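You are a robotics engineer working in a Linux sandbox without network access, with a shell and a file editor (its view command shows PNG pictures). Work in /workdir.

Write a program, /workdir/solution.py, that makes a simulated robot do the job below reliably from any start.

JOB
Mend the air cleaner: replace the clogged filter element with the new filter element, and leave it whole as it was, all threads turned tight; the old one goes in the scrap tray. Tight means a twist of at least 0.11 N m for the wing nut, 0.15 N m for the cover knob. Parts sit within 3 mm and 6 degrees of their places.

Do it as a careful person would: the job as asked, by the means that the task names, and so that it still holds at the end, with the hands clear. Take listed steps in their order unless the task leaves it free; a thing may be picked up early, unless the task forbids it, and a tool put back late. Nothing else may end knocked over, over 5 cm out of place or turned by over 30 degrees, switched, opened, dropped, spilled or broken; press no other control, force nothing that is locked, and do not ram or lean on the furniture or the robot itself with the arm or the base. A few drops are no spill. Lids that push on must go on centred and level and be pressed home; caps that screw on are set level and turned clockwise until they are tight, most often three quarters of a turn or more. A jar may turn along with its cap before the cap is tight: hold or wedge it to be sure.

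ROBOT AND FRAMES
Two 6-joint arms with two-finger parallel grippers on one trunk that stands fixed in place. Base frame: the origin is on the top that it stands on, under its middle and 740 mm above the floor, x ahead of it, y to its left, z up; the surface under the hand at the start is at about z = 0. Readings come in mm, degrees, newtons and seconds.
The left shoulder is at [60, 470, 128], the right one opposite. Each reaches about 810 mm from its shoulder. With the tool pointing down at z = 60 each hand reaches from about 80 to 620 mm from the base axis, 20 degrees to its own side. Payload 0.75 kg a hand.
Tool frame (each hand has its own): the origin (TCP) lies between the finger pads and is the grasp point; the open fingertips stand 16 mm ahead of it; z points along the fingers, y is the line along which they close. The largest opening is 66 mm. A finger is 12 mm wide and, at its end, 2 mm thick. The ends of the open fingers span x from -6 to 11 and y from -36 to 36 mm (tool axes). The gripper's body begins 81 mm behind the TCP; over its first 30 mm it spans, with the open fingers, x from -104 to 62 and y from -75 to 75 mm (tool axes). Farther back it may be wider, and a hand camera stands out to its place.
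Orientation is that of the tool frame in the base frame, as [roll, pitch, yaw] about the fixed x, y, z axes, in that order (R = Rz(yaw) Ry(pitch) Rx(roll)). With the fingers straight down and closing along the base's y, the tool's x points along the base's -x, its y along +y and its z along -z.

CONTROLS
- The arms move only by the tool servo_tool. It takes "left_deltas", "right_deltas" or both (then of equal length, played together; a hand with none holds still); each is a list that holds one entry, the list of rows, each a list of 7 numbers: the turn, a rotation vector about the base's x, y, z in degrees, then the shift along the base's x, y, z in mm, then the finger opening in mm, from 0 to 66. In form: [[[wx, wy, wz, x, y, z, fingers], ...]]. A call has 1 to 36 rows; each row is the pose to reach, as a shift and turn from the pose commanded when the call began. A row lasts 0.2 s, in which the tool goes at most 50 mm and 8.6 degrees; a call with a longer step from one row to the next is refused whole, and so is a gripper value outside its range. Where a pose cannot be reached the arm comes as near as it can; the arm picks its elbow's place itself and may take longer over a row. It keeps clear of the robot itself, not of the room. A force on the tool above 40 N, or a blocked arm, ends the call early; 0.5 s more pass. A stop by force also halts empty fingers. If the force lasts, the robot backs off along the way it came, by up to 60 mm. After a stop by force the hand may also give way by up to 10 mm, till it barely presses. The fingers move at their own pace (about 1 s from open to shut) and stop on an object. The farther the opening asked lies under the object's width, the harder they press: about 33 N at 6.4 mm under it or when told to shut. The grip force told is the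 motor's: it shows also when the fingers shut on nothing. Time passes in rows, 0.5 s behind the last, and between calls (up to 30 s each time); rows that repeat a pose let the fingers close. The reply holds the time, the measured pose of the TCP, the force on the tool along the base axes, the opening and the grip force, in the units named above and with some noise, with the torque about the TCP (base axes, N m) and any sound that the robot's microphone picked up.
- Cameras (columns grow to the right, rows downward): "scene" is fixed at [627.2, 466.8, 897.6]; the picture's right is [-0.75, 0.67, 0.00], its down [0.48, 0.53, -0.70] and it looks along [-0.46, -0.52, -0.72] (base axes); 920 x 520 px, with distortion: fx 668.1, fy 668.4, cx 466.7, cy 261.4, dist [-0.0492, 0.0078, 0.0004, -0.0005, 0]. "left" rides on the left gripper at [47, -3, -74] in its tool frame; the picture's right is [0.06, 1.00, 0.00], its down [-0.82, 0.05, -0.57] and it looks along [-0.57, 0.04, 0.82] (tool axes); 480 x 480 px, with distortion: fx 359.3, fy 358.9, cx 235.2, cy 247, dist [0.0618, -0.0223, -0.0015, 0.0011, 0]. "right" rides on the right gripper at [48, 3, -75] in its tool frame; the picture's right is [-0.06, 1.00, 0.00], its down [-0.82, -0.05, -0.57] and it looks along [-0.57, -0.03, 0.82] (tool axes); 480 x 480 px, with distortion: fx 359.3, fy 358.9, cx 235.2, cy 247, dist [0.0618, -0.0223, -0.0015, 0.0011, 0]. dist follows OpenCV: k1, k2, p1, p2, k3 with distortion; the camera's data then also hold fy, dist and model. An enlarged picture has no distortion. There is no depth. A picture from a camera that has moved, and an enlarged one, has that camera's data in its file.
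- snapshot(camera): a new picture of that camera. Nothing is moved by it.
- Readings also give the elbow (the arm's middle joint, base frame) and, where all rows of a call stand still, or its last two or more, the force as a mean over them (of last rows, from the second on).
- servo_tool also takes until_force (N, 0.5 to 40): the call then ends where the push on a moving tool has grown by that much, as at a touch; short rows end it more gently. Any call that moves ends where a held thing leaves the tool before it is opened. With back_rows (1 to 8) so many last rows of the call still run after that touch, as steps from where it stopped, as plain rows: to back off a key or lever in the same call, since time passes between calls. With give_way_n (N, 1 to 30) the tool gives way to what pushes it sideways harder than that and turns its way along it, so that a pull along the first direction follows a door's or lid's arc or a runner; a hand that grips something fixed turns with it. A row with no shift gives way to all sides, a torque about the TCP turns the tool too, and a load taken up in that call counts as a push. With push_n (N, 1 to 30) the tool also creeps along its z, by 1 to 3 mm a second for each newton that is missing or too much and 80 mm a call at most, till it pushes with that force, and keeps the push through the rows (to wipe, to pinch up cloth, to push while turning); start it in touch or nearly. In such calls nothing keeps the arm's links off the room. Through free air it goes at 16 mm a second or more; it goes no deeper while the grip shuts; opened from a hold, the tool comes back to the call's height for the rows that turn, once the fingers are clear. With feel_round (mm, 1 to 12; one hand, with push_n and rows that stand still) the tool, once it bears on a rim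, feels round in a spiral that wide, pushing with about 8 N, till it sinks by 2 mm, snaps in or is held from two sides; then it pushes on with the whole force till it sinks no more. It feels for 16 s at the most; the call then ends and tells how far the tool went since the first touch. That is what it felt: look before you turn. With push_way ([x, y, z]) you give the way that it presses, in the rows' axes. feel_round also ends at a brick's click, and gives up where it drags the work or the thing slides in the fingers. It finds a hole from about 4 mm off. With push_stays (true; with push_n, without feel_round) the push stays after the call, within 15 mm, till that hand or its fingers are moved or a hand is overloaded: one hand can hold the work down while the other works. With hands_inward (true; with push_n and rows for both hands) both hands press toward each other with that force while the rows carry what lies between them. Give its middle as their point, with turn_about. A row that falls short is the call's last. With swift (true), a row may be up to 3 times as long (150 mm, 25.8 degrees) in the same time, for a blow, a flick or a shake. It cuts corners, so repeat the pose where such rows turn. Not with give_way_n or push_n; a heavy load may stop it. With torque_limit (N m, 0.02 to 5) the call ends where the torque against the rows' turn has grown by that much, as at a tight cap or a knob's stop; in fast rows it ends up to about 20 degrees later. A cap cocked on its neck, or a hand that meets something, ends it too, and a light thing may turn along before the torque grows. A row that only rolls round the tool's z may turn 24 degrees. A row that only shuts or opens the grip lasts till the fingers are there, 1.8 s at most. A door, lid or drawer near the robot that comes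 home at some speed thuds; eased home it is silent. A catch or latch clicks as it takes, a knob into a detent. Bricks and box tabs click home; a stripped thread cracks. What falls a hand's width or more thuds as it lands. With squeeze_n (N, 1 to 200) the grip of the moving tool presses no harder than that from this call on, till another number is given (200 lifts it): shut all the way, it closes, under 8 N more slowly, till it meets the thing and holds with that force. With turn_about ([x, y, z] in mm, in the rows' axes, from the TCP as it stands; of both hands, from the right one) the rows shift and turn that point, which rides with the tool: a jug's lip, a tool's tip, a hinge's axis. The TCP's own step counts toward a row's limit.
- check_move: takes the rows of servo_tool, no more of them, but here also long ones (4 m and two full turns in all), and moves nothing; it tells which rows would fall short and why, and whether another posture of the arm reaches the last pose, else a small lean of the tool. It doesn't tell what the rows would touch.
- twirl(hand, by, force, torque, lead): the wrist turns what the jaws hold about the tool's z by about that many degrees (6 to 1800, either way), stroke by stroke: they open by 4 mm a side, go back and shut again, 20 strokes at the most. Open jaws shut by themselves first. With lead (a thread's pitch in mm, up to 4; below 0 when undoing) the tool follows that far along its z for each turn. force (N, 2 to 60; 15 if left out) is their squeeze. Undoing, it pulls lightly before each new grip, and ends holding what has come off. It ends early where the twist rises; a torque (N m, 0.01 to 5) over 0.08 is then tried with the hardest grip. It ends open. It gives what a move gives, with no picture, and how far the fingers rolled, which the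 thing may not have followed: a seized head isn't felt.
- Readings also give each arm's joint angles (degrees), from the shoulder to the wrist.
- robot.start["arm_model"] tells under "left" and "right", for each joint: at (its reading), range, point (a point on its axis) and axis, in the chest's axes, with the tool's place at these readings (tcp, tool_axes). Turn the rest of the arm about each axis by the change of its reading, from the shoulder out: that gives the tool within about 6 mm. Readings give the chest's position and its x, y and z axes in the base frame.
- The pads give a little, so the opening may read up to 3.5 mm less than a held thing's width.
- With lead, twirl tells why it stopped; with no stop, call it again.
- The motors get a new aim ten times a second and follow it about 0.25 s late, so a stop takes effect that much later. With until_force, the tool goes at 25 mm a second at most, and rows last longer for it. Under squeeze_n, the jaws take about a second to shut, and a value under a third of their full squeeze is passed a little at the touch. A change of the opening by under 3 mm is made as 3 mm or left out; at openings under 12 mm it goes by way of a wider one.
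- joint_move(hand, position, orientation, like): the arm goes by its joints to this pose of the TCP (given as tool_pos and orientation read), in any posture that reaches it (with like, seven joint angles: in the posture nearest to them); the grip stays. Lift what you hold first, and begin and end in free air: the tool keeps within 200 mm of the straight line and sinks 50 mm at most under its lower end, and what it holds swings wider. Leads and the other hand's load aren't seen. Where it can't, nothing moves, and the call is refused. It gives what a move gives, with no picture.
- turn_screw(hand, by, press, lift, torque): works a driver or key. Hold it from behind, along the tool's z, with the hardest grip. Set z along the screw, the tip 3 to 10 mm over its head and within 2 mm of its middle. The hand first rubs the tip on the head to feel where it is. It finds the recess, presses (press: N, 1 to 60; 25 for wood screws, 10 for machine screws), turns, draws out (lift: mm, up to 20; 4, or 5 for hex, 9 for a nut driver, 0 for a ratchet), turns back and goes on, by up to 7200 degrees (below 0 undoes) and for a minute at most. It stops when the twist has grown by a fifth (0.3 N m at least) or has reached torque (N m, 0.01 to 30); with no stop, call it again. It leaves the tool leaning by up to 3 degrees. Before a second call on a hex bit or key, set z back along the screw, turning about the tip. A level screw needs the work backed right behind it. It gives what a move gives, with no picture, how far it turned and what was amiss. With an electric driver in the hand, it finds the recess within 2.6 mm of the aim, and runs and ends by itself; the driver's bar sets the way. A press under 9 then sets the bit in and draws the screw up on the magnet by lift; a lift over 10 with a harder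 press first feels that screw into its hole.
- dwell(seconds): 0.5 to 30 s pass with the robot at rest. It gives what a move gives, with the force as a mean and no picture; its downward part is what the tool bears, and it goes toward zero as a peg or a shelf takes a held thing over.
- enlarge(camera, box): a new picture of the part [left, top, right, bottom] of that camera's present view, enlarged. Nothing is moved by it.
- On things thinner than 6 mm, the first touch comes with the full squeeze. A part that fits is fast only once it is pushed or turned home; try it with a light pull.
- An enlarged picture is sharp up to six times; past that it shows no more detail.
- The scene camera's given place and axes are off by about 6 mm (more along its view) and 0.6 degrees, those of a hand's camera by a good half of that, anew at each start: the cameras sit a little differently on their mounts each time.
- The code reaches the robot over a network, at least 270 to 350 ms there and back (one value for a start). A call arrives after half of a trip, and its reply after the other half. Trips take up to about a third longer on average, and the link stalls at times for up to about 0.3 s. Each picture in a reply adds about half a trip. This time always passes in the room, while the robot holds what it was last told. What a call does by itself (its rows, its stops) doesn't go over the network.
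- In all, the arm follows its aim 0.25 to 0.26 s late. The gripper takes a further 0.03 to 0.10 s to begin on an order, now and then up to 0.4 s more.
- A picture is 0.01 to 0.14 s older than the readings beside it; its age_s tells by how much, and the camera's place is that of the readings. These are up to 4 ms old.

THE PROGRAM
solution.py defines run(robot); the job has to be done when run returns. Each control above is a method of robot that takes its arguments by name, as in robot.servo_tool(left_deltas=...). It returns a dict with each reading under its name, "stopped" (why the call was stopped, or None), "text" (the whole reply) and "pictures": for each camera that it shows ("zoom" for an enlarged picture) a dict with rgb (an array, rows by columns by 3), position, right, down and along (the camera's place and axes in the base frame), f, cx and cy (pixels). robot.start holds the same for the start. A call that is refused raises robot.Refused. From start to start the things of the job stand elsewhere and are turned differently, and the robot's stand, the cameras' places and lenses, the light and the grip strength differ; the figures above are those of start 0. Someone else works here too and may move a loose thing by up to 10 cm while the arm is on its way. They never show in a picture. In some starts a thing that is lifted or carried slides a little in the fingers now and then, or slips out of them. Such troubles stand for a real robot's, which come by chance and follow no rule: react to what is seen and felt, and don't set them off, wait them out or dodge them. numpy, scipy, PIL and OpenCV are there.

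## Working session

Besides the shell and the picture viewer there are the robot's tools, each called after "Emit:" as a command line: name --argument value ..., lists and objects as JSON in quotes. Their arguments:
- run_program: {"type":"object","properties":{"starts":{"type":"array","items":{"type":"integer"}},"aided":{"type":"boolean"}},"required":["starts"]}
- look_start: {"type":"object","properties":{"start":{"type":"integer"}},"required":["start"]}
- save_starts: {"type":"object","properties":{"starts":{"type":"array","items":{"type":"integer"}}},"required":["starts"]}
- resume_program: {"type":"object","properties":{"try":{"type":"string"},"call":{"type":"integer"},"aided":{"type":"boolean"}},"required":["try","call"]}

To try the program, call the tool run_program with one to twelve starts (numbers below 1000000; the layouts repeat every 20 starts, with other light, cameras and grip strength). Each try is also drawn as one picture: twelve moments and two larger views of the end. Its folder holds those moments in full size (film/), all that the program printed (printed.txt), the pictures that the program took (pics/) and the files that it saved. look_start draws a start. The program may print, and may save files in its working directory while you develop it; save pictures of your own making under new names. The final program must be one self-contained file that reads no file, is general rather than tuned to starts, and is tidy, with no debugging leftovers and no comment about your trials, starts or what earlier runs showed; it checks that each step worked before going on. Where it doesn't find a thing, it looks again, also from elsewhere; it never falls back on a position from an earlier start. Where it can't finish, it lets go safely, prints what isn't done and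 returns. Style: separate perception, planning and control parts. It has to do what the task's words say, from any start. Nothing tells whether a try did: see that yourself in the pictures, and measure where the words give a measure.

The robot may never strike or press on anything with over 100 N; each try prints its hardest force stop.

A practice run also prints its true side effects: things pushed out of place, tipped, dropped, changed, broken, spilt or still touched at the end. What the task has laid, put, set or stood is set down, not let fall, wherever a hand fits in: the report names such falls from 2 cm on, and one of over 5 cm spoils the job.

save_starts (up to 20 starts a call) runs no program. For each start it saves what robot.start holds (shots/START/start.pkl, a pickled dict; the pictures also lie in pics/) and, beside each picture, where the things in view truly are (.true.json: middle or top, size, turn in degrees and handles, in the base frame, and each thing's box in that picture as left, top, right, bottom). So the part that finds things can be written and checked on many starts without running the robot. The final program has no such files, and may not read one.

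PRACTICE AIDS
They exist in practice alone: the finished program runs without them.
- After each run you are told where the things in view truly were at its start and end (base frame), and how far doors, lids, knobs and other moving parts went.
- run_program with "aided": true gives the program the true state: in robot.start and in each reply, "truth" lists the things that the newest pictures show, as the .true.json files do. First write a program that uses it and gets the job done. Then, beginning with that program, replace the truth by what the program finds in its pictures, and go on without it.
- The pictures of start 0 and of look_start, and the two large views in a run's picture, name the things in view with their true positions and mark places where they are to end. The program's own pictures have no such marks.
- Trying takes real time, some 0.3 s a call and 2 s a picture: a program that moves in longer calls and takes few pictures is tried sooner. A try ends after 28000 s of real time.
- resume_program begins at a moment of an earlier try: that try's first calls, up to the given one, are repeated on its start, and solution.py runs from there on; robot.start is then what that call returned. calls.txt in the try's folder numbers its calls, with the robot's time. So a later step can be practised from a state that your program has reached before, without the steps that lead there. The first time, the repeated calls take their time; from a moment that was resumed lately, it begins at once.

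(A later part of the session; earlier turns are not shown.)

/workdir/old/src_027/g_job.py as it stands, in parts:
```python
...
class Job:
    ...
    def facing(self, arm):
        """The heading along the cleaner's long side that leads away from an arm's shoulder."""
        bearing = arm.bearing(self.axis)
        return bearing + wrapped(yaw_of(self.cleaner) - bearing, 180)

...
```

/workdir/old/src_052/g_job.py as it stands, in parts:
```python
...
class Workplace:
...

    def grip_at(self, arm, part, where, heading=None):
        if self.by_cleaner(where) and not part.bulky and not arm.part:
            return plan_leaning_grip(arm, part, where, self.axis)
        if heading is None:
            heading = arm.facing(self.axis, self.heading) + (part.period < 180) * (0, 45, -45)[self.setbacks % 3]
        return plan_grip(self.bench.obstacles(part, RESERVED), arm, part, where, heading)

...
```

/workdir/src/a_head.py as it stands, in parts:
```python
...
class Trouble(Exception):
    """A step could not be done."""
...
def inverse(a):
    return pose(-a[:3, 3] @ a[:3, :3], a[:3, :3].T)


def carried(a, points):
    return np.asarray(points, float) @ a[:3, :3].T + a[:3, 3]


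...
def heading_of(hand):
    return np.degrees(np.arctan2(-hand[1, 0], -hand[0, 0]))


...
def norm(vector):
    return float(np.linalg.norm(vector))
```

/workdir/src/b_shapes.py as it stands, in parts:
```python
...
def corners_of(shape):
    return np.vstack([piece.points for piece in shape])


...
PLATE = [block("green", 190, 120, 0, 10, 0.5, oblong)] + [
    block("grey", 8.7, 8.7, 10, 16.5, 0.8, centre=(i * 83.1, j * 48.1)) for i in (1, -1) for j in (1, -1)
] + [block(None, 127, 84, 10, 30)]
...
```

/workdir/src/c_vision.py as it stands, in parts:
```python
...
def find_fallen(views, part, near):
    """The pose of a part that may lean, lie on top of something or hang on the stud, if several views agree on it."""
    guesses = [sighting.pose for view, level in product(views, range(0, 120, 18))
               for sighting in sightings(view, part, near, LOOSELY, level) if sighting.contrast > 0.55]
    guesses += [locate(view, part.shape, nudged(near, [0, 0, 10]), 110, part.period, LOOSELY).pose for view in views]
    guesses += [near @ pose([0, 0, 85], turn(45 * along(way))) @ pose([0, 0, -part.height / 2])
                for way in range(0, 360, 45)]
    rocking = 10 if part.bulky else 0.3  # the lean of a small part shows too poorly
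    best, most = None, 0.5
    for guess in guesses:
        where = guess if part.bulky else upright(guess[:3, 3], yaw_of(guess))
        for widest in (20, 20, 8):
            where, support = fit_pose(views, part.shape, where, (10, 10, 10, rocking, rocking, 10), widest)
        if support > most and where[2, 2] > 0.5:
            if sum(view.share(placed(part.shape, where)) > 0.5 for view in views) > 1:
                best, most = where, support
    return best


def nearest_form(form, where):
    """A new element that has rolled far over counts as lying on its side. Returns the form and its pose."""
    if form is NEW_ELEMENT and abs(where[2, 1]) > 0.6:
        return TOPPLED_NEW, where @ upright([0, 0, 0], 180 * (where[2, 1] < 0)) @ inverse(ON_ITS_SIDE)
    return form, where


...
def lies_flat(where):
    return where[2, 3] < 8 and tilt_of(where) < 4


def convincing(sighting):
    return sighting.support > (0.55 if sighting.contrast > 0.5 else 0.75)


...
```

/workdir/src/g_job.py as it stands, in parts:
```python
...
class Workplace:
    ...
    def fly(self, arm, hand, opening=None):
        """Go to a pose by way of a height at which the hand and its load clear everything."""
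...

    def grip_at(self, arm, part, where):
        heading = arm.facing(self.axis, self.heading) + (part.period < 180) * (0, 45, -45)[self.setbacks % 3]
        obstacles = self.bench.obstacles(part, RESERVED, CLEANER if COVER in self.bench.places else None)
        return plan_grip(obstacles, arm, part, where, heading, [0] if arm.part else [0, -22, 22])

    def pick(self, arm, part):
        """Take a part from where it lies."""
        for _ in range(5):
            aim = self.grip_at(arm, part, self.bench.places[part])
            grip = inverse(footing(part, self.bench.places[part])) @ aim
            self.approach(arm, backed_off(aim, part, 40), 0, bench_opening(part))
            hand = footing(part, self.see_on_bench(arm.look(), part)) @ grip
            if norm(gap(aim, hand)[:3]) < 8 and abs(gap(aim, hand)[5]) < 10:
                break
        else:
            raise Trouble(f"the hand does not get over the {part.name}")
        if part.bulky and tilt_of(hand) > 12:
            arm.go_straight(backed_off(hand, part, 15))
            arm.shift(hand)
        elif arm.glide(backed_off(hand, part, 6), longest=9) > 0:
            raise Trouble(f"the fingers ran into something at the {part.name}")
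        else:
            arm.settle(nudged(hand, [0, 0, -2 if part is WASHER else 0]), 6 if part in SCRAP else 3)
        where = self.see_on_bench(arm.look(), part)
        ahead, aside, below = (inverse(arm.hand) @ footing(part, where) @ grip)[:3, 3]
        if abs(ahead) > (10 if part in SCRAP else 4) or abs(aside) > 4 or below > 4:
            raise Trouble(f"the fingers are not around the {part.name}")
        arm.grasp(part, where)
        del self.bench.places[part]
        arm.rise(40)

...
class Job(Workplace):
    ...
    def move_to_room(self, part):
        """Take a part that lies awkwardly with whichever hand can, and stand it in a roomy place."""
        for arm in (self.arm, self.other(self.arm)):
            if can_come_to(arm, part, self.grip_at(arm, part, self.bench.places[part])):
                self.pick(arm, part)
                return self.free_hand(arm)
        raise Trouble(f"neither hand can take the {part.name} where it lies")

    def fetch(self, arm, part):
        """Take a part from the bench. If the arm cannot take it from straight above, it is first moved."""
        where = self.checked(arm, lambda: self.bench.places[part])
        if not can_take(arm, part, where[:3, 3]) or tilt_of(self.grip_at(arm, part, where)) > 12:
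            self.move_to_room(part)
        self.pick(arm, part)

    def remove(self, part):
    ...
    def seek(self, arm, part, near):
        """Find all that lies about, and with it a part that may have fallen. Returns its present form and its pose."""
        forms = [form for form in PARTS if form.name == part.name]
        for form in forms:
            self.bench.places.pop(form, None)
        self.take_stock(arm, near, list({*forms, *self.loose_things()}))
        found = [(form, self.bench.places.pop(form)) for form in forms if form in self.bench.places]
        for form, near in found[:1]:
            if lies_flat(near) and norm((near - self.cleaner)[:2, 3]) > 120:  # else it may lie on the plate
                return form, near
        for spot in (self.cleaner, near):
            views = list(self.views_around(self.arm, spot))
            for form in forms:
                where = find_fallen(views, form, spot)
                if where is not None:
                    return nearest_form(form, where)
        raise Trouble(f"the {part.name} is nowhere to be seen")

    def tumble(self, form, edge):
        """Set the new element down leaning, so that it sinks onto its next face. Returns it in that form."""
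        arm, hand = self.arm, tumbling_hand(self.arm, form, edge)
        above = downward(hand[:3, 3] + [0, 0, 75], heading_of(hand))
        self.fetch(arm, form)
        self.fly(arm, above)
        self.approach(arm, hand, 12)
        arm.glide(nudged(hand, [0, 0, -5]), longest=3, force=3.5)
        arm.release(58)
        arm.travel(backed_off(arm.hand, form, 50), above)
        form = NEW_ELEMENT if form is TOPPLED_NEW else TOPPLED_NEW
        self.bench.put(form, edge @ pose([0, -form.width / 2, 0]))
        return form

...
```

```bash
cd /workdir; cp -r src old/src_064; python - <<'EOF'
import re
p='src/g_job.py'; s=open(p).read()
def rep(a,b):
    global s
    assert s.count(a)==1,(a,s.count(a))
    s=s.replace(a,b)
rep('''    def grip_at(self, arm, part, where):
        heading = arm.facing(self.axis, self.heading) + (part.period < 180) * (0, 45, -45)[self.setbacks % 3]
''','''    def grip_at(self, arm, part, where, heading=None):
        if heading is None:
            heading = arm.facing(self.axis, self.heading) + (part.period < 180) * (0, 45, -45)[self.setbacks % 3]
''')
rep('''    def pick(self, arm, part):
        """Take a part from where it lies."""
        for _ in range(5):
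            aim = self.grip_at(arm, part, self.bench.places[part])
''','''    def pick(self, arm, part, heading=None):
        """Take a part from where it lies."""
        for _ in range(5):
            aim = self.grip_at(arm, part, self.bench.places[part], heading)
''')
rep('''    def fetch(self, arm, part):
''','''    def fetch(self, arm, part, heading=None):
''')
rep('''            self.move_to_room(part)
        self.pick(arm, part)
''','''            self.move_to_room(part)
        self.pick(arm, part, heading)
''')
rep('''        self.fetch(arm, form)
        self.fly(arm, above)
''','''        self.fetch(arm, form, heading_of(hand))
        self.fly(arm, above)
''')
rep('''        for form, near in found[:1]:
            if lies_flat(near) and norm((near - self.cleaner)[:2, 3]) > 120:  # else it may lie on the plate
                return form, near
''','''        for form, near in found[:1]:
            if lies_flat(near) and clear_of_plate(form, inverse(self.cleaner) @ near) and self.setbacks % 3:
                return form, near
''')
rep('''                    return nearest_form(form, where)
        raise Trouble(f"the {part.name} is nowhere to be seen")
''','''                    return nearest_form(form, where)
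        if not found:
            raise Trouble(f"the {part.name} is nowhere to be seen")
        return found[0]
''')
open(p,'w').write(s)
p='src/c_vision.py'; s=open(p).read()
rep('''        if support > most and where[2, 2] > 0.5:
''','''        if support > most and where[2, 2] > 0.5 and carried(where, corners_of(part.shape))[:, 2].min() > -8:
''')
rep('''def convincing(sighting):''','''def clear_of_plate(part, where):
    """Tells whether a part, at a pose in the cleaner's axes, is too far from the plate to rest on its edge."""
    corners = np.abs(carried(where, corners_of(part.shape))[:, :2])
    return np.all(np.any(corners > corners_of(PLATE)[:, :2].max(axis=0) + 25, axis=1))


def convincing(sighting):''')
open(p,'w').write(s)
EOF
cat dev/m_tumble.py; cat dev/m_new.py; cat dev/hook.py; cat dev/build.sh; cat dev/t_end.py
```

```text
def seed(robot): return int(abs(sum(robot.start['right_tool_pos'])+robot.start['pictures']['scene']['position'][0]*7)*10)
def mishap(j,kind,rng):
    state=[]
    def upset(part):
        arm=j.arm
        if state:
            t=truth(j.robot,'new filter'); say('### RESULT',kind,'setbacks',j.setbacks,t['centre'],'tilt',t.get('tilt')); return
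        state.append(1); say('### UPSET',kind,'call',j.robot.n)
        if kind in('side','over'):
            edge=plan_tumble(j.bench.obstacles(part,RESERVED),arm,part,j.bench.places[part][:3,3]); form=j.tumble(part,edge)
            if kind=='over': form=j.tumble(form,edge)
            j.bench.places.pop(form)
        else:
            src=j.bench.places[part][:3,3]*[1,1,0]; j.fetch(arm,part); loc=carried(inverse(j.cleaner),src); k=1/max(abs(loc[0])/95,abs(loc[1])/60)
            p=carried(j.cleaner,loc*k+loc/norm(loc)*rng.uniform(-5,35)); lean=rng.uniform(25,50)*rng.choice([-1,1])*(kind=='tipped')
            hand=downward(p+[0,0,150 if lean else 190],j.heading+rng.uniform(-25,25))@pose([0,0,30])@pose(axes=turn([lean,0,0]))@pose([0,0,-30])
            j.fly(arm,hand); arm.part=None; arm.grip(66); j.robot.dwell(seconds=2)
        raise Trouble('injected')
    return upset
def run(robot):
    robot=Spy(robot); rng=np.random.default_rng(seed(robot))
    try:
        j=Job(robot)
        j.to_do[6:6]=[('test',mishap(j,k,rng),NEW_ELEMENT) for k in ('tipped','level')]
        try: j.mend(); say('DONE',robot.t)
        except (Trouble,robot.Refused) as t: say('FAILED',t)
        j.leave()
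    finally: save()
def run(robot):
    robot=Spy(robot)
    try:
        j=Job(robot); j.to_do=j.to_do[:7]
        try: j.mend(); say('DONE',robot.t)
        except (Trouble,robot.Refused) as t: say('FAILED',t)
        j.leave()
    finally: save()
_sce=shows_closed_end
def shows_closed_end(view,where):
    r=_sce(view,where); m=(view.paint(placed([face("orange",50,14,46)],where))>=0)&~view.hidden
    say('### closed end',view.n,r,m.sum(),view.likeness('orange')[m].mean()); tr(SPY[0],'new filter'); return r
_tu=Job.tumble
def tu(s,form,edge):
    say('### tumble',form is NEW_ELEMENT,edge[:3,3],yaw_of(edge),'call',s.robot.n); tr(s.robot,'new filter'); return _tu(s,form,edge)
Job.tumble=tu
_sk=Job.seek
def sk(s,arm,part,near):
    form,where=_sk(s,arm,part,near); say('### seek',part.name,'toppled' if form in (TOPPLED_NEW,TOPPLED_OLD) else 'upright',carried(inverse(frame()),carried(where,[0,0,form.height/2])),'yaw %.0f tilt %.0f'%(yaw_of(where),tilt_of(where)),'call',s.robot.n,'true',{k:truth(s.robot,part.name).get(k) for k in('centre','yaw','tilt')}); return form,where
Job.seek=sk


# ---- dev hook ----
import pickle as _pk, sys as _sys
np.set_printoptions(precision=2, suppress=True, linewidth=200)
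LOG=[]; _F=open('dev.txt','w'); RESUME=None; CUTAT=-1
def say(*a):
    print(' '.join(' '.join(str(x).split()) for x in a),file=_F,flush=True)
class Spy:
    def __init__(s,robot):
        s.r=robot; s.start=robot.start; s.Refused=robot.Refused; s.n=0; s.t=0; s.old=[]
        if RESUME:
            import glob
            rec=_pk.load(open(glob.glob('/workdir/runs/%s*/replies.pkl'%RESUME[0])[0],'rb')); [p.update(rgb=cv2.imdecode(np.frombuffer(p['rgb'],np.uint8),1)) for r in rec for p in (r.get('pictures') or {}).values() if isinstance(p['rgb'],bytes)]; s.start=rec[0]; s.old=rec[1:RESUME[1]+1]
        s.rec=[s.start]; s.truth=s.start.get('truth',[]); s.known={t['name']:t for t in s.truth}; SPY[:]=[s]
    def __getattr__(s,name):
        def f(**kw):
            if s.n==CUTAT and not CUT: CUT.append(1); say('===== cut'); raise Cut()
            r=s.old[s.n] if s.n<len(s.old) else getattr(s.r,name)(**kw)
            s.n+=1; s.rec.append(r)
            if 'truth' in r and r.get('pictures'): s.truth=r['truth']; s.known.update({t['name']:t for t in s.truth})
            s.t=r.get('time',s.t); s.last=r
            return r
        return f
SPY=[]; CUT=[]
class Cut(BaseException): pass
def truth(robot,name):
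    for t in robot.known.values():
        if name in t['name']: return t
def tr(robot,*names):
    for t in robot.truth:
        if any(n in t['name'] for n in names): say('   TRUE',t['name'],t.get('centre'),'yaw',t['yaw'],'tilt',t.get('tilt'),t.get('foot_top_z'))
_play=Arm.play
def play(s,rows,**o):
    ok=_play(s,rows,**o); T=s.hand; f=_sys._getframe(1); st=[]
    while f and len(st)<4 and f.f_code.co_name not in('run','<module>'):
        if f.f_code.co_name not in('_step','_follow'): st.append(f.f_code.co_name)
        f=f.f_back
    snd=[l for l in s.robot.last['text'].split('\n') if l and not l.startswith(('left_','right_','chest','time','stops so','stopped')) and 'joints allow' not in l]
    say(s.robot.n,'t%.0f'%s.robot.t,s.side[0],'<'.join(st[:3]),np.round(T[:3,3],1),'h%.0f'%heading_of(T),'tl%.1f'%tilt_of(T),'lag',np.round(s._lag()[[1,2,4]],1),'F',np.round(s.force).astype(int),'Tz',s.torque[2],'w',s.width,(s.stopped or '')[:110],snd or '')
    return ok
Arm.play=play
_look=Arm.look
_anchor=Arm.anchor
def anchor(s):
    a=s.adrift; b=s.hand; _anchor(s)
    if a: say(s.robot.n,'t%.0f'%s.robot.t,s.side[0],'ANCHOR moved',np.round(gap(b,s.hand),1),'adrift',s.adrift,'lag',s._lag())
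Arm.anchor=anchor
def callers(k=3,skip=('_step','_follow','<genexpr>','<listcomp>')):
    f=_sys._getframe(2); st=[]
    while f and len(st)<k and f.f_code.co_name not in('run','<module>'):
        if f.f_code.co_name not in skip: st.append(f.f_code.co_name)
        f=f.f_back
    return '<'.join(st)
def look(s):
    v=_look(s); v.n=s.robot.n
    LOG.append(dict(n=s.robot.n,side=s.side,truth=s.robot.last.get('truth'),camera=v.camera,mount=s.mount,hand=s.hand,read=s.read,width=s.width,by=callers(),tag=s.part.name if s.part else '',gains=v.gains,frame=frame(),seen=[]))
    return v
JOB=[]
def frame():
    """true frame -> the program's frame"""
    if not JOB or JOB[0].cleaner is None: return np.eye(4)
    if len(JOB)<2:
        t=truth(SPY[0],'cleaner cover')
        if not t: return np.eye(4)
        y=yaw_of(JOB[0].cleaner); JOB.append(JOB[0].cleaner@inverse(upright([*t['centre'][:2],0],y+wrapped(t['yaw']-y,180)))); say('frame',gap(np.eye(4),JOB[1]))
    return JOB[1]
THINGS=(*PARTS,SLEEVE,TRAY)
_locate=locate
def locate(view,shape,guess,*a,**k):
    r=_locate(view,shape,guess,*a,**k); p=next((p for p in THINGS if p.shape is shape),None)
    name=p.name if p else 'stack'; t=truth(SPY[0],'cleaner cover' if name=='cover' else name) if SPY else None; d=''
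    if t and t in SPY[0].truth and r.support:
        h=(p.height if p else 30)/2; c=carried(inverse(frame()),carried(r.pose,[0,0,h])); per=p.period if p else 180
        d='ERR %s yaw %.1f tilt %.1f/%s'%(np.round(c-t['centre'],1),wrapped(yaw_of(inverse(frame())@r.pose)-t['yaw'],per) if per else 0,tilt_of(r.pose),t.get('tilt'))
    if r.support and min(r[1:3])>.6 or 'sightings' not in callers(1): say('   SEE',name,callers(2),'c%.2f s%.2f v%.2f'%r[1:4],np.round(r.pose[:3,3],1),'moved',np.round(gap(guess,r.pose),1),d)
    if LOG and getattr(view,'n',0)==LOG[-1]['n']: LOG[-1]['seen'].append((name,guess,r.pose,r[1:3],a,k))
    return r
_ji=Job.__init__
def _j(s,robot): JOB[:]=[s]; _ji(s,robot)
Job.__init__=_j
_ti=Trouble.__init__
def _t(s,*a): say('!!! TROUBLE',callers(4),*a); Exception.__init__(s,*a)
Trouble.__init__=_t
TAG=['']
Arm.look=look
def save(): _pk.dump(LOG,open('log.pkl','wb')); JOB and _pk.dump(dict(bare=JOB[0].bench.bare,things={k.name:[tuple(p) for p in placed(k.shape,v)] for k,v in JOB[0].bench.places.items()},errors=[a.errors for a in JOB[0].arms],cleaner=JOB[0].cleaner),open('bench.pkl','wb')); _pk.dump(squeeze(SPY[0].rec),open("replies.pkl","wb"))
_sur=Bench.surprises
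def sur(s,view,p):
    r=_sur(s,view,p)
    if r.any(): say('!!! SURPRISE',callers(4),'view',view.n,'cells',r.sum(),'at',s.cells[r].mean(0),'near',p)
    return r
Bench.surprises=sur
_att=Job.do_next_step
def att(s):
    _,step,part=s.to_do[0]; say('=== STEP',step.__name__,part.name,'call',s.robot.n,'t',s.robot.t); r=_att(s)
    if step.__name__=='install':
        for t in s.robot.truth:
            if any(k in t['name'] for k in ('element','sleeve','washer','nut','cover')) and norm(carried(frame(),t['centre'])[:2]-s.axis[:2])<20:
                say('   END',t['name'],np.round(carried(frame(),t['centre'])-s.axis,1),'yaw',t['yaw'],'tilt',t.get('tilt'))
    return r
Job.do_next_step=att
def squeeze(rec):
    for r in rec:
        for p in (r.get('pictures') or {}).values():
            if isinstance(p.get('rgb'),np.ndarray): p['rgb']=cv2.imencode('.png',np.ascontiguousarray(p['rgb']))[1].tobytes()
    return rec
cd /workdir; cat src/[a-y]_*.py "$@" > solution.py
import sys,glob,re,numpy as np
for d in sorted(glob.glob('/workdir/runs/%s_*'%sys.argv[1])):
    step=None; T={}; E={}
    for l in open(d+'/dev.txt'):
        if l.startswith('=== STEP'): step=' '.join(l.split(' call')[0].split()[2:])
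        m=re.search(r'wind<wind_up.*Tz ([-\d.]+)',l)
        if m: T[step]=max(T.get(step,0),float(m[1]))
        m=re.match(r'END (.*?) \[(.*?)\] yaw (\S+) tilt (\S+)',l)
        if m: E[m[1]]=(np.array(m[2].split(),float),float(m[3]),m[4])
    print(d[-8:],' '.join('%s %.2f'%(k[8:],v) for k,v in T.items()),'|',' '.join('%s r%.1f z%.0f t%s'%(k.split()[0] if 'cover' not in k else k[-5:],np.hypot(*v[0][:2]),v[0][2],v[2]) for k,v in E.items()))
```

```bash
cd /workdir; for s in 742 745 746 758; do echo "=== $s"; grep -E '###|!!! TR' runs/064_start$s/dev.txt | cut -c1-200 | head -40; done
```

```text
=== 742
### UPSET tipped call 664
!!! TROUBLE upset<do_next_step<att<mend injected
### seek new filter element upright [ 50.02 -246.28 22.55] yaw -75 tilt 0 call 739 true {'centre': [55.0, -245.0, 30.0], 'yaw': -78.0, 'tilt': 11}
### closed end 743 True 1104 0.89791745
### RESULT tipped setbacks 1 [55.0, -245.0, 30.0] tilt 11
### UPSET level call 743
!!! TROUBLE see_on_bench<pick<fetch<upset the new filter element is not where it was
### seek new filter element upright [ 50.07 -245.69 22.44] yaw -75 tilt 0 call 802 true {'centre': [55.0, -245.0, 30.0], 'yaw': -78.0, 'tilt': 11}
!!! TROUBLE see_on_bench<stand_up<recover<do_next_step the new filter element is not where it was
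### seek new filter element upright [ 49.99 -245.65 22.4 ] yaw -75 tilt 0 call 846 true {'centre': [55.0, -245.0, 30.0], 'yaw': -78.0, 'tilt': 11}
### closed end 850 True 1097 0.89391756
### RESULT level setbacks 2 [55.0, -245.0, 30.0] tilt 11
!!! TROUBLE see_on_bench<pick<fetch<install the new filter element is not where it was
### seek new filter element upright [ 53.29 -242.27 23.88] yaw -80 tilt 0 call 912 true {'centre': [55.0, -245.0, 30.0], 'yaw': -78.0, 'tilt': 11}
### closed end 916 True 1119 0.898407
!!! TROUBLE see_on_bench<pick<fetch<install the new filter element is not where it was
### seek new filter element upright [ 50.08 -246.12 22.57] yaw -75 tilt 0 call 977 true {'centre': [55.0, -245.0, 30.0], 'yaw': -78.0, 'tilt': 11}
### closed end 981 True 1089 0.89637834
!!! TROUBLE see_on_bench<pick<fetch<install the new filter element is not where it was
### seek new filter element upright [ 50.52 -245.98 22.62] yaw -75 tilt 0 call 1043 true {'centre': [55.0, -245.0, 30.0], 'yaw': -78.0, 'tilt': 11}
### closed end 1047 True 1092 0.8968333
!!! TROUBLE see_on_bench<pick<fetch<install the new filter element is not where it was
### seek new filter element upright [ 50.18 -245.63 22.4 ] yaw -76 tilt 0 call 1108 true {'centre': [55.0, -245.0, 30.0], 'yaw': -78.0, 'tilt': 11}
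!!! TROUBLE see_on_bench<stand_up<recover<do_next_step the new filter element is not where it was
### seek new filter element upright [ 49.9 -245.86 22.51] yaw -75 tilt 0 call 1152 true {'centre': [55.0, -245.0, 30.0], 'yaw': -78.0, 'tilt': 11}
### closed end 1156 True 1107 0.8952096
!!! TROUBLE see_on_bench<pick<fetch<install the new filter element is not where it was
### seek new filter element upright [ 50.64 -246.07 22.56] yaw -75 tilt 0 call 1217 true {'centre': [55.0, -245.0, 30.0], 'yaw': -78.0, 'tilt': 11}
!!! TROUBLE see_on_bench<stand_up<recover<do_next_step the new filter element is not where it was
### seek new filter element upright [ 52.91 -241.9 23.77] yaw -80 tilt 0 call 1261 true {'centre': [55.0, -245.0, 30.0], 'yaw': -78.0, 'tilt': 11}
### closed end 1265 True 1120 0.89842105
!!! TROUBLE see_on_bench<pick<fetch<install the new filter element is not where it was
=== 745
### UPSET tipped call 634
!!! TROUBLE upset<do_next_step<att<mend injected
### seek new filter element upright [255.9 -77.87 22.01] yaw -84 tilt 1 call 714 true {'centre': [256.0, -78.0, 23.0], 'yaw': -82.0, 'tilt': 0}
### closed end 717 True 1255 0.9146751
### RESULT tipped setbacks 1 [256.0, -78.0, 23.0] tilt 0
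### UPSET level call 717
!!! TROUBLE upset<do_next_step<att<mend injected
### seek new filter element upright [258.17 -59.27 -8.71] yaw -44 tilt 15 call 796 true {'centre': [264.0, -49.0, 28.0], 'yaw': -41.0, 'tilt': 106}
!!! TROUBLE see_on_bench<pick<move_to_room<recover the new filter element is not where it was
### seek new filter element toppled [263.62 -48.87 27.82] yaw -42 tilt 15 call 852 true {'centre': [264.0, -49.0, 28.0], 'yaw': -41.0, 'tilt': 106}
!!! TROUBLE pick<move_to_room<recover<do_next_step the fingers are not around the new filter element
### seek new filter element upright [257.05 -64.38 -13.54] yaw -46 tilt 22 call 924 true {'centre': [263.0, -52.0, 28.0], 'yaw': -40.0, 'tilt': 101}
!!! TROUBLE see_on_bench<pick<move_to_room<recover the new filter element is not where it was
### seek new filter element upright [256.62 -64.93 -12.88] yaw -46 tilt 23 call 980 true {'centre': [263.0, -52.0, 28.0], 'yaw': -40.0, 'tilt': 101}
!!! TROUBLE see_on_bench<pick<move_to_room<recover the new filter element is not where it was
### seek new filter element upright [257.35 -64.11 -13.06] yaw -46 tilt 21 call 1036 true {'centre': [263.0, -52.0, 28.0], 'yaw': -40.0, 'tilt': 101}
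!!! TROUBLE see_on_bench<pick<move_to_room<recover the new filter element is not where it was
### seek new filter element upright [256.96 -63.9 -14.57] yaw -46 tilt 22 call 1092 true {'centre': [263.0, -52.0, 28.0], 'yaw': -40.0, 'tilt': 101}
!!! TROUBLE see_on_bench<pick<move_to_room<recover the new filter element is not where it was
### seek new filter element upright [257.12 -65.01 -12.94] yaw -46 tilt 23 call 1148 true {'centre': [263.0, -52.0, 28.0], 'yaw': -40.0, 'tilt': 101}
!!! TROUBLE see_on_bench<pick<move_to_room<recover the new filter element is not where it was
=== 746
### UPSET tipped call 601
!!! TROUBLE upset<do_next_step<att<mend injected
### seek new filter element upright [316.48 155.02 22.91] yaw 106 tilt 0 call 672 true {'centre': [308.0, 159.0, 29.0], 'yaw': 111.0, 'tilt': 19}
!!! TROUBLE see_on_bench<stand_up<recover<do_next_step the new filter element is not where it was
### seek new filter element upright [316.16 155.5 22.92] yaw 105 tilt 0 call 716 true {'centre': [308.0, 159.0, 29.0], 'yaw': 111.0, 'tilt': 19}
!!! TROUBLE see_on_bench<stand_up<recover<do_next_step the new filter element is not where it was
### seek new filter element upright [316.41 155.13 22.95] yaw 104 tilt 0 call 760 true {'centre': [308.0, 159.0, 29.0], 'yaw': 111.0, 'tilt': 19}
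!!! TROUBLE see_on_bench<stand_up<recover<do_next_step the new filter element is not where it was
### seek new filter element upright [315.78 156.24 22.92] yaw 106 tilt 0 call 804 true {'centre': [308.0, 159.0, 29.0], 'yaw': 111.0, 'tilt': 19}
!!! TROUBLE see_on_bench<stand_up<recover<do_next_step the new filter element is not where it was
### seek new filter element upright [316.55 155.23 22.89] yaw 105 tilt 0 call 848 true {'centre': [308.0, 159.0, 29.0], 'yaw': 111.0, 'tilt': 19}
!!! TROUBLE see_on_bench<stand_up<recover<do_next_step the new filter element is not where it was
### seek new filter element upright [316.1 155.43 22.92] yaw 105 tilt 0 call 892 true {'centre': [308.0, 159.0, 29.0], 'yaw': 111.0, 'tilt': 19}
!!! TROUBLE see_on_bench<stand_up<recover<do_next_step the new filter element is not where it was
### seek new filter element upright [315.9 155.59 22.9 ] yaw 105 tilt 0 call 936 true {'centre': [308.0, 159.0, 29.0], 'yaw': 111.0, 'tilt': 19}
!!! TROUBLE see_on_bench<stand_up<recover<do_next_step the new filter element is not where it was
=== 758
### UPSET tipped call 621
!!! TROUBLE upset<do_next_step<att<mend injected
### seek new filter element upright [301.49 110.78 24.7 ] yaw 27 tilt 0 call 694 true {'centre': [303.0, 110.0, 23.0], 'yaw': 28.0, 'tilt': 180}
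### closed end 698 False 1162 0.057417154
### tumble True [350. 240. 0.] -9.461964323355174 call 698
### tumble False [350. 240. 0.] -9.461964323355174 call 729
### closed end 766 False 1112 0.019608153
### tumble True [350. 240. 0.] -9.461964323355174 call 766
### tumble False [350. 240. 0.] -9.461964323355174 call 796
!!! TROUBLE stand_up<recover<do_next_step<att the new filter element does not come to stand
### seek new filter element upright [352.42 200.31 25.4 ] yaw -9 tilt 0 call 869 true {'centre': [354.0, 201.0, 23.0], 'yaw': -9.0, 'tilt': 180}
### closed end 873 False 1192 0.043363586
### tumble True [350. 240. 0.] -9.461964323355174 call 873
### tumble False [350. 240. 0.] -9.461964323355174 call 903
### closed end 939 False 1136 0.029319579
### tumble True [350. 240. 0.] -9.461964323355174 call 939
### tumble False [350. 240. 0.] -9.461964323355174 call 970
!!! TROUBLE stand_up<recover<do_next_step<att the new filter element does not come to stand
### seek new filter element upright [352.18 202.45 25.27] yaw -9 tilt 0 call 1042 true {'centre': [353.0, 203.0, 23.0], 'yaw': -9.0, 'tilt': 180}
### closed end 1046 False 1187 0.053162754
### tumble True [350. 240. 0.] -9.461964323355174 call 1046
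### tumble False [350. 240. 0.] -9.461964323355174 call 1078
### closed end 1115 False 1127 0.029642832
### tumble True [350. 240. 0.] -9.461964323355174 call 1115
### tumble False [350. 240. 0.] -9.461964323355174 call 1148
!!! TROUBLE stand_up<recover<do_next_step<att the new filter element does not come to stand
### seek new filter element upright [352.9 201.01 25.27] yaw -10 tilt 0 call 1221 true {'centre': [354.0, 202.0, 23.0], 'yaw': -9.0, 'tilt': 180}
### closed end 1225 False 1181 0.0499083
### tumble True [350. 240. 0.] -9.461964323355174 call 1225
### tumble False [350. 240. 0.] -9.461964323355174 call 1262
### closed end 1297 False 1143 0.033723786
### tumble True [350. 240. 0.] -9.461964323355174 call 1297
### tumble False [350. 240. 0.] -9.461964323355174 call 1328
!!! TROUBLE stand_up<recover<do_next_step<att the new filter element does not come to stand
### seek new filter element upright [354.81 202.22 25.32] yaw -9 tilt 0 call 1400 true {'centre': [356.0, 203.0, 23.0], 'yaw': -9.0, 'tilt': 180}
### closed end 1404 False 1191 0.05270058
### tumble True [350. 240. 0.] -9.461964323355174 call 1404
### tumble False [350. 240. 0.] -9.461964323355174 call 1439
### closed end 1474 False 1132 0.028880978
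### tumble True [350. 240. 0.] -9.461964323355174 call 1474
```

```bash
cd /workdir; awk '/### tumble/{c++} c>=1 && c<=4' runs/064_start758/dev.txt | grep -E '### tumble|grip<grasp|grip<release' | cut -c1-120; cat > /tmp/r.py <<'EOF'
RESUME=('064_start758',698)
EOF
grep -n "same\|seed" dev/m_tumble.py | head -3
```

```text
### tumble True [350. 240. 0.] -9.461964323355174 call 698
716 t1046 l grip<grasp<pick [294.4 122.9 54.1] h-152 tl0.8 lag [-0.3 -0.2 0. ] F [ 1 -1 5] Tz 0.08 w 44.0  
728 t1067 l grip<release<tumble [344.6 205.4 45.8] h-10 tl57.6 lag [-0.9 -0.4 0.3] F [ 2 -2 1] Tz 0.08 w 58.1  
### tumble False [350. 240. 0.] -9.461964323355174 call 729
750 t1100 l grip<grasp<pick [348.6 213.6 46.4] h169 tl0.5 lag [-0.5 -0.1 -0.2] F [-2 1 4] Tz 0.02 w 45.1  
762 t1122 l grip<release<tumble [344.1 211.4 42.5] h-10 tl57.6 lag [-1. -0.5 0.1] F [-2 3 0] Tz 0.07 w 58.5  
### tumble True [350. 240. 0.] -9.461964323355174 call 766
784 t1158 l grip<grasp<pick [346.6 211.5 53. ] h171 tl0.1 lag [-0.4 -0.1 -0.1] F [-1 2 4] Tz -0.03 w 44.0  
795 t1178 l grip<release<tumble [343.6 206.6 45. ] h-10 tl56.8 lag [-1. -0.5 0.4] F [ 4 -8 -1] Tz 0.07 w 58.1  
### tumble False [350. 240. 0.] -9.461964323355174 call 796
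815 t1208 l grip<grasp<pick [347.7 215.2 46.4] h170 tl0.5 lag [-0.2 -0.2 0.1] F [ 2 -2 7] Tz -0.02 w 45.1  
828 t1231 l grip<release<tumble [344.5 212.1 42.1] h-9 tl57.3 lag [-1. -0.4 0.3] F [ 6 -9 -2] Tz 0.07 w 58.5  
1:def seed(robot): return int(abs(sum(robot.start['right_tool_pos'])+robot.start['pictures']['scene']['position'][0]*7)*10)
21:    robot=Spy(robot); rng=np.random.default_rng(seed(robot))
```

```bash
cd /workdir; sh dev/build.sh dev/hook.py dev/m_new.py dev/m_tumble.py; python -c "import solution"
```

```text
(no output)
```

Emit:
run_program --starts '[742,745,746,758,760,761,763,764,767,769,771,772]' --aided true

```text
start 742: the program ran to its end; ended at 2257 s after 1581 calls; force stops 0; side effects: none; picture: runs/065_start742/film.png
truly, at the start (base frame, mm): new filter element middle [55.0, -270.0, 23.0], turned -132.0 degrees; air cleaner cover middle [120.0, -120.0, 68.0], turned 90.0 degrees; cover knob middle [120.0, -120.0, 121.0], turned 90.0 degrees; scrap top [0.0, 150.0, 4.0], turned 90.0 degrees
truly, at the end (base frame, mm): air cleaner cover middle [120.0, -120.0, 68.0], turned 90.0 degrees; cover knob middle [120.0, -120.0, 121.0], turned -104.0 degrees; clogged filter element middle [-3.0, 150.0, 27.0], turned 90.0 degrees; scrap top [0.0, 150.0, 4.0], turned 90.0 degrees; scrap tray middle [0.0, 150.0, 15.0], turned 90.0 degrees

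start 745: the program ran to its end; ended at 2015 s after 1414 calls; force stops 0; side effects: none; picture: runs/065_start745/film.png
truly, at the start (base frame, mm): new filter element middle [307.0, -102.0, 23.0], turned -172.0 degrees; air cleaner cover middle [170.0, -20.0, 68.0], turned 90.0 degrees; cover knob middle [170.0, -20.0, 121.0], turned 90.0 degrees; scrap tray middle [50.0, 250.0, 15.0], turned 90.0 degrees
truly, at the end (base frame, mm): air cleaner cover middle [170.0, -19.0, 68.0], turned 90.0 degrees; cover knob middle [170.0, -20.0, 121.0], turned -109.0 degrees; clogged filter element middle [50.0, 249.0, 27.0], turned 90.0 degrees; scrap top [50.0, 250.0, 4.0], turned 90.0 degrees; scrap tray middle [50.0, 250.0, 15.0], turned 90.0 degrees

start 746: the program ran to its end; ended at 1882 s after 1118 calls; force stops 0; side effects: none; picture: runs/065_start746/film.png
truly, at the start (base frame, mm): new filter element middle [338.0, 220.0, 23.0], turned 36.0 degrees; air cleaner cover middle [230.0, 70.0, 68.0], turned -90.0 degrees; cover knob middle [230.0, 70.0, 121.0], turned -90.0 degrees; scrap top [350.0, -200.0, 4.0], turned -90.0 degrees; scrap tray middle [350.0, -200.0, 15.0], turned -90.0 degrees; leaflet middle [522.0, 190.0, 133.0], turned -90.0 degrees
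truly, at the end (base frame, mm):

start 758: the program ran to its end; ended at 2429 s after 1639 calls; force stops 0; side effects: none; picture: runs/065_start758/film.png
truly, at the start (base frame, mm): new filter element middle [328.0, 159.0, 23.0], turned 93.0 degrees; air cleaner cover middle [180.0, 120.0, 68.0], turned -90.0 degrees; cover knob middle [180.0, 120.0, 121.0], turned -90.0 degrees; scrap top [300.0, -150.0, 4.0], turned -90.0 degrees; scrap tray middle [300.0, -150.0, 15.0], turned -90.0 degrees; leaflet middle [551.0, 183.0, 133.0], turned -90.0 degrees
truly, at the end (base frame, mm): air cleaner cover middle [180.0, 121.0, 68.0], turned -91.0 degrees; cover knob middle [180.0, 120.0, 121.0], turned -97.0 degrees; clogged filter element middle [302.0, -149.0, 27.0], turned -90.0 degrees; scrap top [300.0, -150.0, 4.0], turned -90.0 degrees; scrap tray middle [300.0, -150.0, 15.0], turned -90.0 degrees; leaflet middle [551.0, 183.0, 133.0], turned -90.0 degrees

start 760: the program ran to its end; ended at 2982 s after 2079 calls; force stops 0; side effects: none; picture: runs/065_start760/film.png
truly, at the start (base frame, mm): new filter element middle [122.0, -273.0, 23.0], turned 36.0 degrees; air cleaner cover middle [170.0, -70.0, 68.0], turned 90.0 degrees; cover knob middle [170.0, -70.0, 121.0], turned 90.0 degrees; scrap top [50.0, 200.0, 4.0], turned 90.0 degrees
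truly, at the end (base frame, mm): air cleaner cover middle [170.0, -71.0, 68.0], turned 90.0 degrees; cover knob middle [170.0, -70.0, 121.0], turned -114.0 degrees; clogged filter element middle [49.0, 204.0, 27.0], turned 89.0 degrees; scrap top [50.0, 200.0, 4.0], turned 90.0 degrees; scrap tray middle [50.0, 200.0, 15.0], turned 90.0 degrees

start 761: the program ran to its end; ended at 2342 s after 1653 calls; force stops 0; side effects: none; picture: runs/065_start761/film.png
truly, at the start (base frame, mm): new filter element middle [119.0, -272.0, 23.0], turned 6.0 degrees; air cleaner cover middle [220.0, -120.0, 68.0], turned 90.0 degrees; cover knob middle [220.0, -120.0, 121.0], turned 90.0 degrees; scrap top [100.0, 150.0, 4.0], turned 90.0 degrees
truly, at the end (base frame, mm): air cleaner cover middle [219.0, -120.0, 68.0], turned 90.0 degrees; cover knob middle [220.0, -120.0, 121.0], turned -120.0 degrees; clogged filter element middle [99.0, 151.0, 27.0], turned 90.0 degrees; scrap top [100.0, 150.0, 4.0], turned 90.0 degrees; scrap tray middle [100.0, 150.0, 15.0], turned 90.0 degrees

start 763: the program ran to its end; ended at 2275 s after 1539 calls; force stops 0; side effects: none; picture: runs/065_start763/film.png
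truly, at the start (base frame, mm): new filter element middle [213.0, 212.0, 23.0], turned -123.0 degrees; air cleaner cover middle [180.0, 20.0, 68.0], turned -90.0 degrees; cover knob middle [180.0, 20.0, 121.0], turned -90.0 degrees; scrap top [300.0, -250.0, 4.0], turned -90.0 degrees; scrap tray middle [300.0, -250.0, 15.0], turned -90.0 degrees; leaflet middle [503.0, 149.0, 133.0], turned -108.0 degrees
truly, at the end (base frame, mm): air cleaner cover middle [180.0, 19.0, 68.0], turned -90.0 degrees; cover knob middle [180.0, 20.0, 121.0], turned -91.0 degrees; clogged filter element middle [300.0, -253.0, 27.0], turned -90.0 degrees; scrap top [300.0, -250.0, 4.0], turned -90.0 degrees; scrap tray middle [300.0, -250.0, 15.0], turned -90.0 degrees; leaflet middle [503.0, 149.0, 133.0], turned -108.0 degrees

start 764: the program ran to its end; ended at 2211 s after 1468 calls; force stops 0; side effects: none; picture: runs/065_start764/film.png
truly, at the start (base frame, mm): new filter element middle [121.0, 232.0, 23.0], turned 23.0 degrees; air cleaner cover middle [180.0, 20.0, 68.0], turned -90.0 degrees; cover knob middle [180.0, 20.0, 121.0], turned -90.0 degrees; scrap top [300.0, -250.0, 4.0], turned -90.0 degrees; scrap tray middle [300.0, -250.0, 15.0], turned -90.0 degrees; leaflet middle [571.0, -17.0, 133.0], turned -96.0 degrees
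truly, at the end (base frame, mm): air cleaner cover middle [180.0, 19.0, 68.0], turned -90.0 degrees; cover knob middle [180.0, 20.0, 121.0], turned -71.0 degrees; clogged filter element middle [301.0, -248.0, 27.0], turned -90.0 degrees; scrap top [300.0, -250.0, 4.0], turned -90.0 degrees; scrap tray middle [300.0, -250.0, 15.0], turned -90.0 degrees

start 767: the program ran to its end; ended at 2115 s after 1376 calls; force stops 0; side effects: none; picture: runs/065_start767/film.png
truly, at the start (base frame, mm): new filter element middle [370.0, 182.0, 23.0], turned -126.0 degrees; air cleaner cover middle [230.0, 70.0, 68.0], turned -90.0 degrees; cover knob middle [230.0, 70.0, 121.0], turned -90.0 degrees; scrap top [350.0, -200.0, 4.0], turned -90.0 degrees; scrap tray middle [350.0, -200.0, 15.0], turned -90.0 degrees; leaflet middle [627.0, 146.0, 133.0], turned -88.0 degrees
truly, at the end (base frame, mm): new filter element middle [441.0, 308.0, 23.0], turned -21.0 degrees; foam sleeve middle [231.0, 70.0, 43.0], turned -91.0 degrees; sealing washer middle [351.0, 98.0, 4.0], turned -90.0 degrees; wide washer middle [162.0, 277.0, 2.0], turned -89.0 degrees; air cleaner cover middle [73.0, 168.0, 42.0], turned -88.0 degrees; clogged filter element middle [352.0, -2.0, 23.0], turned -90.0 degrees; scrap top [350.0, -200.0, 4.0], turned -90.0 degrees; scrap tray middle [350.0, -200.0, 15.0], turned -90.0 degrees

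start 769: the program ran to its end; ended at 2428 s after 1677 calls; force stops 0; side effects: none; picture: runs/065_start769/film.png
truly, at the start (base frame, mm): new filter element middle [299.0, 342.0, 23.0], turned -97.0 degrees; air cleaner cover middle [180.0, 20.0, 68.0], turned -90.0 degrees; cover knob middle [180.0, 20.0, 121.0], turned -90.0 degrees; scrap top [300.0, -250.0, 4.0], turned -90.0 degrees; scrap tray middle [300.0, -250.0, 15.0], turned -90.0 degrees; leaflet middle [544.0, -98.0, 133.0], turned -81.0 degrees
truly, at the end (base frame, mm): air cleaner cover middle [180.0, 19.0, 68.0], turned -91.0 degrees; cover knob middle [180.0, 20.0, 121.0], turned -86.0 degrees; clogged filter element middle [300.0, -249.0, 27.0], turned -90.0 degrees; scrap top [300.0, -250.0, 4.0], turned -90.0 degrees; scrap tray middle [300.0, -250.0, 15.0], turned -90.0 degrees

start 771: the program ran to its end; ended at 2727 s after 1689 calls; force stops 0; side effects: none; picture: runs/065_start771/film.png
truly, at the start (base frame, mm): new filter element middle [64.0, -262.0, 23.0], turned 171.0 degrees; air cleaner cover middle [220.0, -20.0, 68.0], turned 90.0 degrees; cover knob middle [220.0, -20.0, 121.0], turned 90.0 degrees; scrap top [100.0, 250.0, 4.0], turned 90.0 degrees; scrap tray middle [100.0, 250.0, 15.0], turned 90.0 degrees
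truly, at the end (base frame, mm): new filter element middle [220.0, -19.0, 49.0], turned -90.0 degrees; foam sleeve middle [219.0, -19.0, 43.0], turned 90.0 degrees; sealing washer middle [220.0, -19.0, 76.0], turned 91.0 degrees; wide washer middle [220.0, -20.0, 82.0], turned 90.0 degrees; air cleaner cover middle [383.0, -166.0, 42.0], turned 90.0 degrees; wing nut middle [162.0, -191.0, 8.0], turned -116.0 degrees; cover knob middle [251.0, -191.0, 11.0], turned -84.0 degrees; clogged filter element middle [341.0, -7.0, 23.0], turned 90.0 degrees; scrap tray middle [100.0, 250.0, 15.0], turned 90.0 degrees

start 772: the program ran to its end; ended at 2257 s after 1591 calls; force stops 0; side effects: none; picture: runs/065_start772/film.png
truly, at the start (base frame, mm): new filter element middle [229.0, 246.0, 23.0], turned 56.0 degrees; air cleaner cover middle [230.0, 70.0, 68.0], turned -90.0 degrees; cover knob middle [230.0, 70.0, 121.0], turned -90.0 degrees; scrap top [350.0, -200.0, 4.0], turned -90.0 degrees; scrap tray middle [350.0, -200.0, 15.0], turned -90.0 degrees; leaflet middle [561.0, -10.0, 133.0], turned -87.0 degrees
truly, at the end (base frame, mm): air cleaner cover middle [230.0, 69.0, 68.0], turned -90.0 degrees; cover knob middle [230.0, 70.0, 121.0], turned -98.0 degrees; clogged filter element middle [350.0, -201.0, 27.0], turned -90.0 degrees; scrap top [350.0, -200.0, 4.0], turned -90.0 degrees; scrap tray middle [350.0, -200.0, 15.0], turned -90.0 degrees
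```

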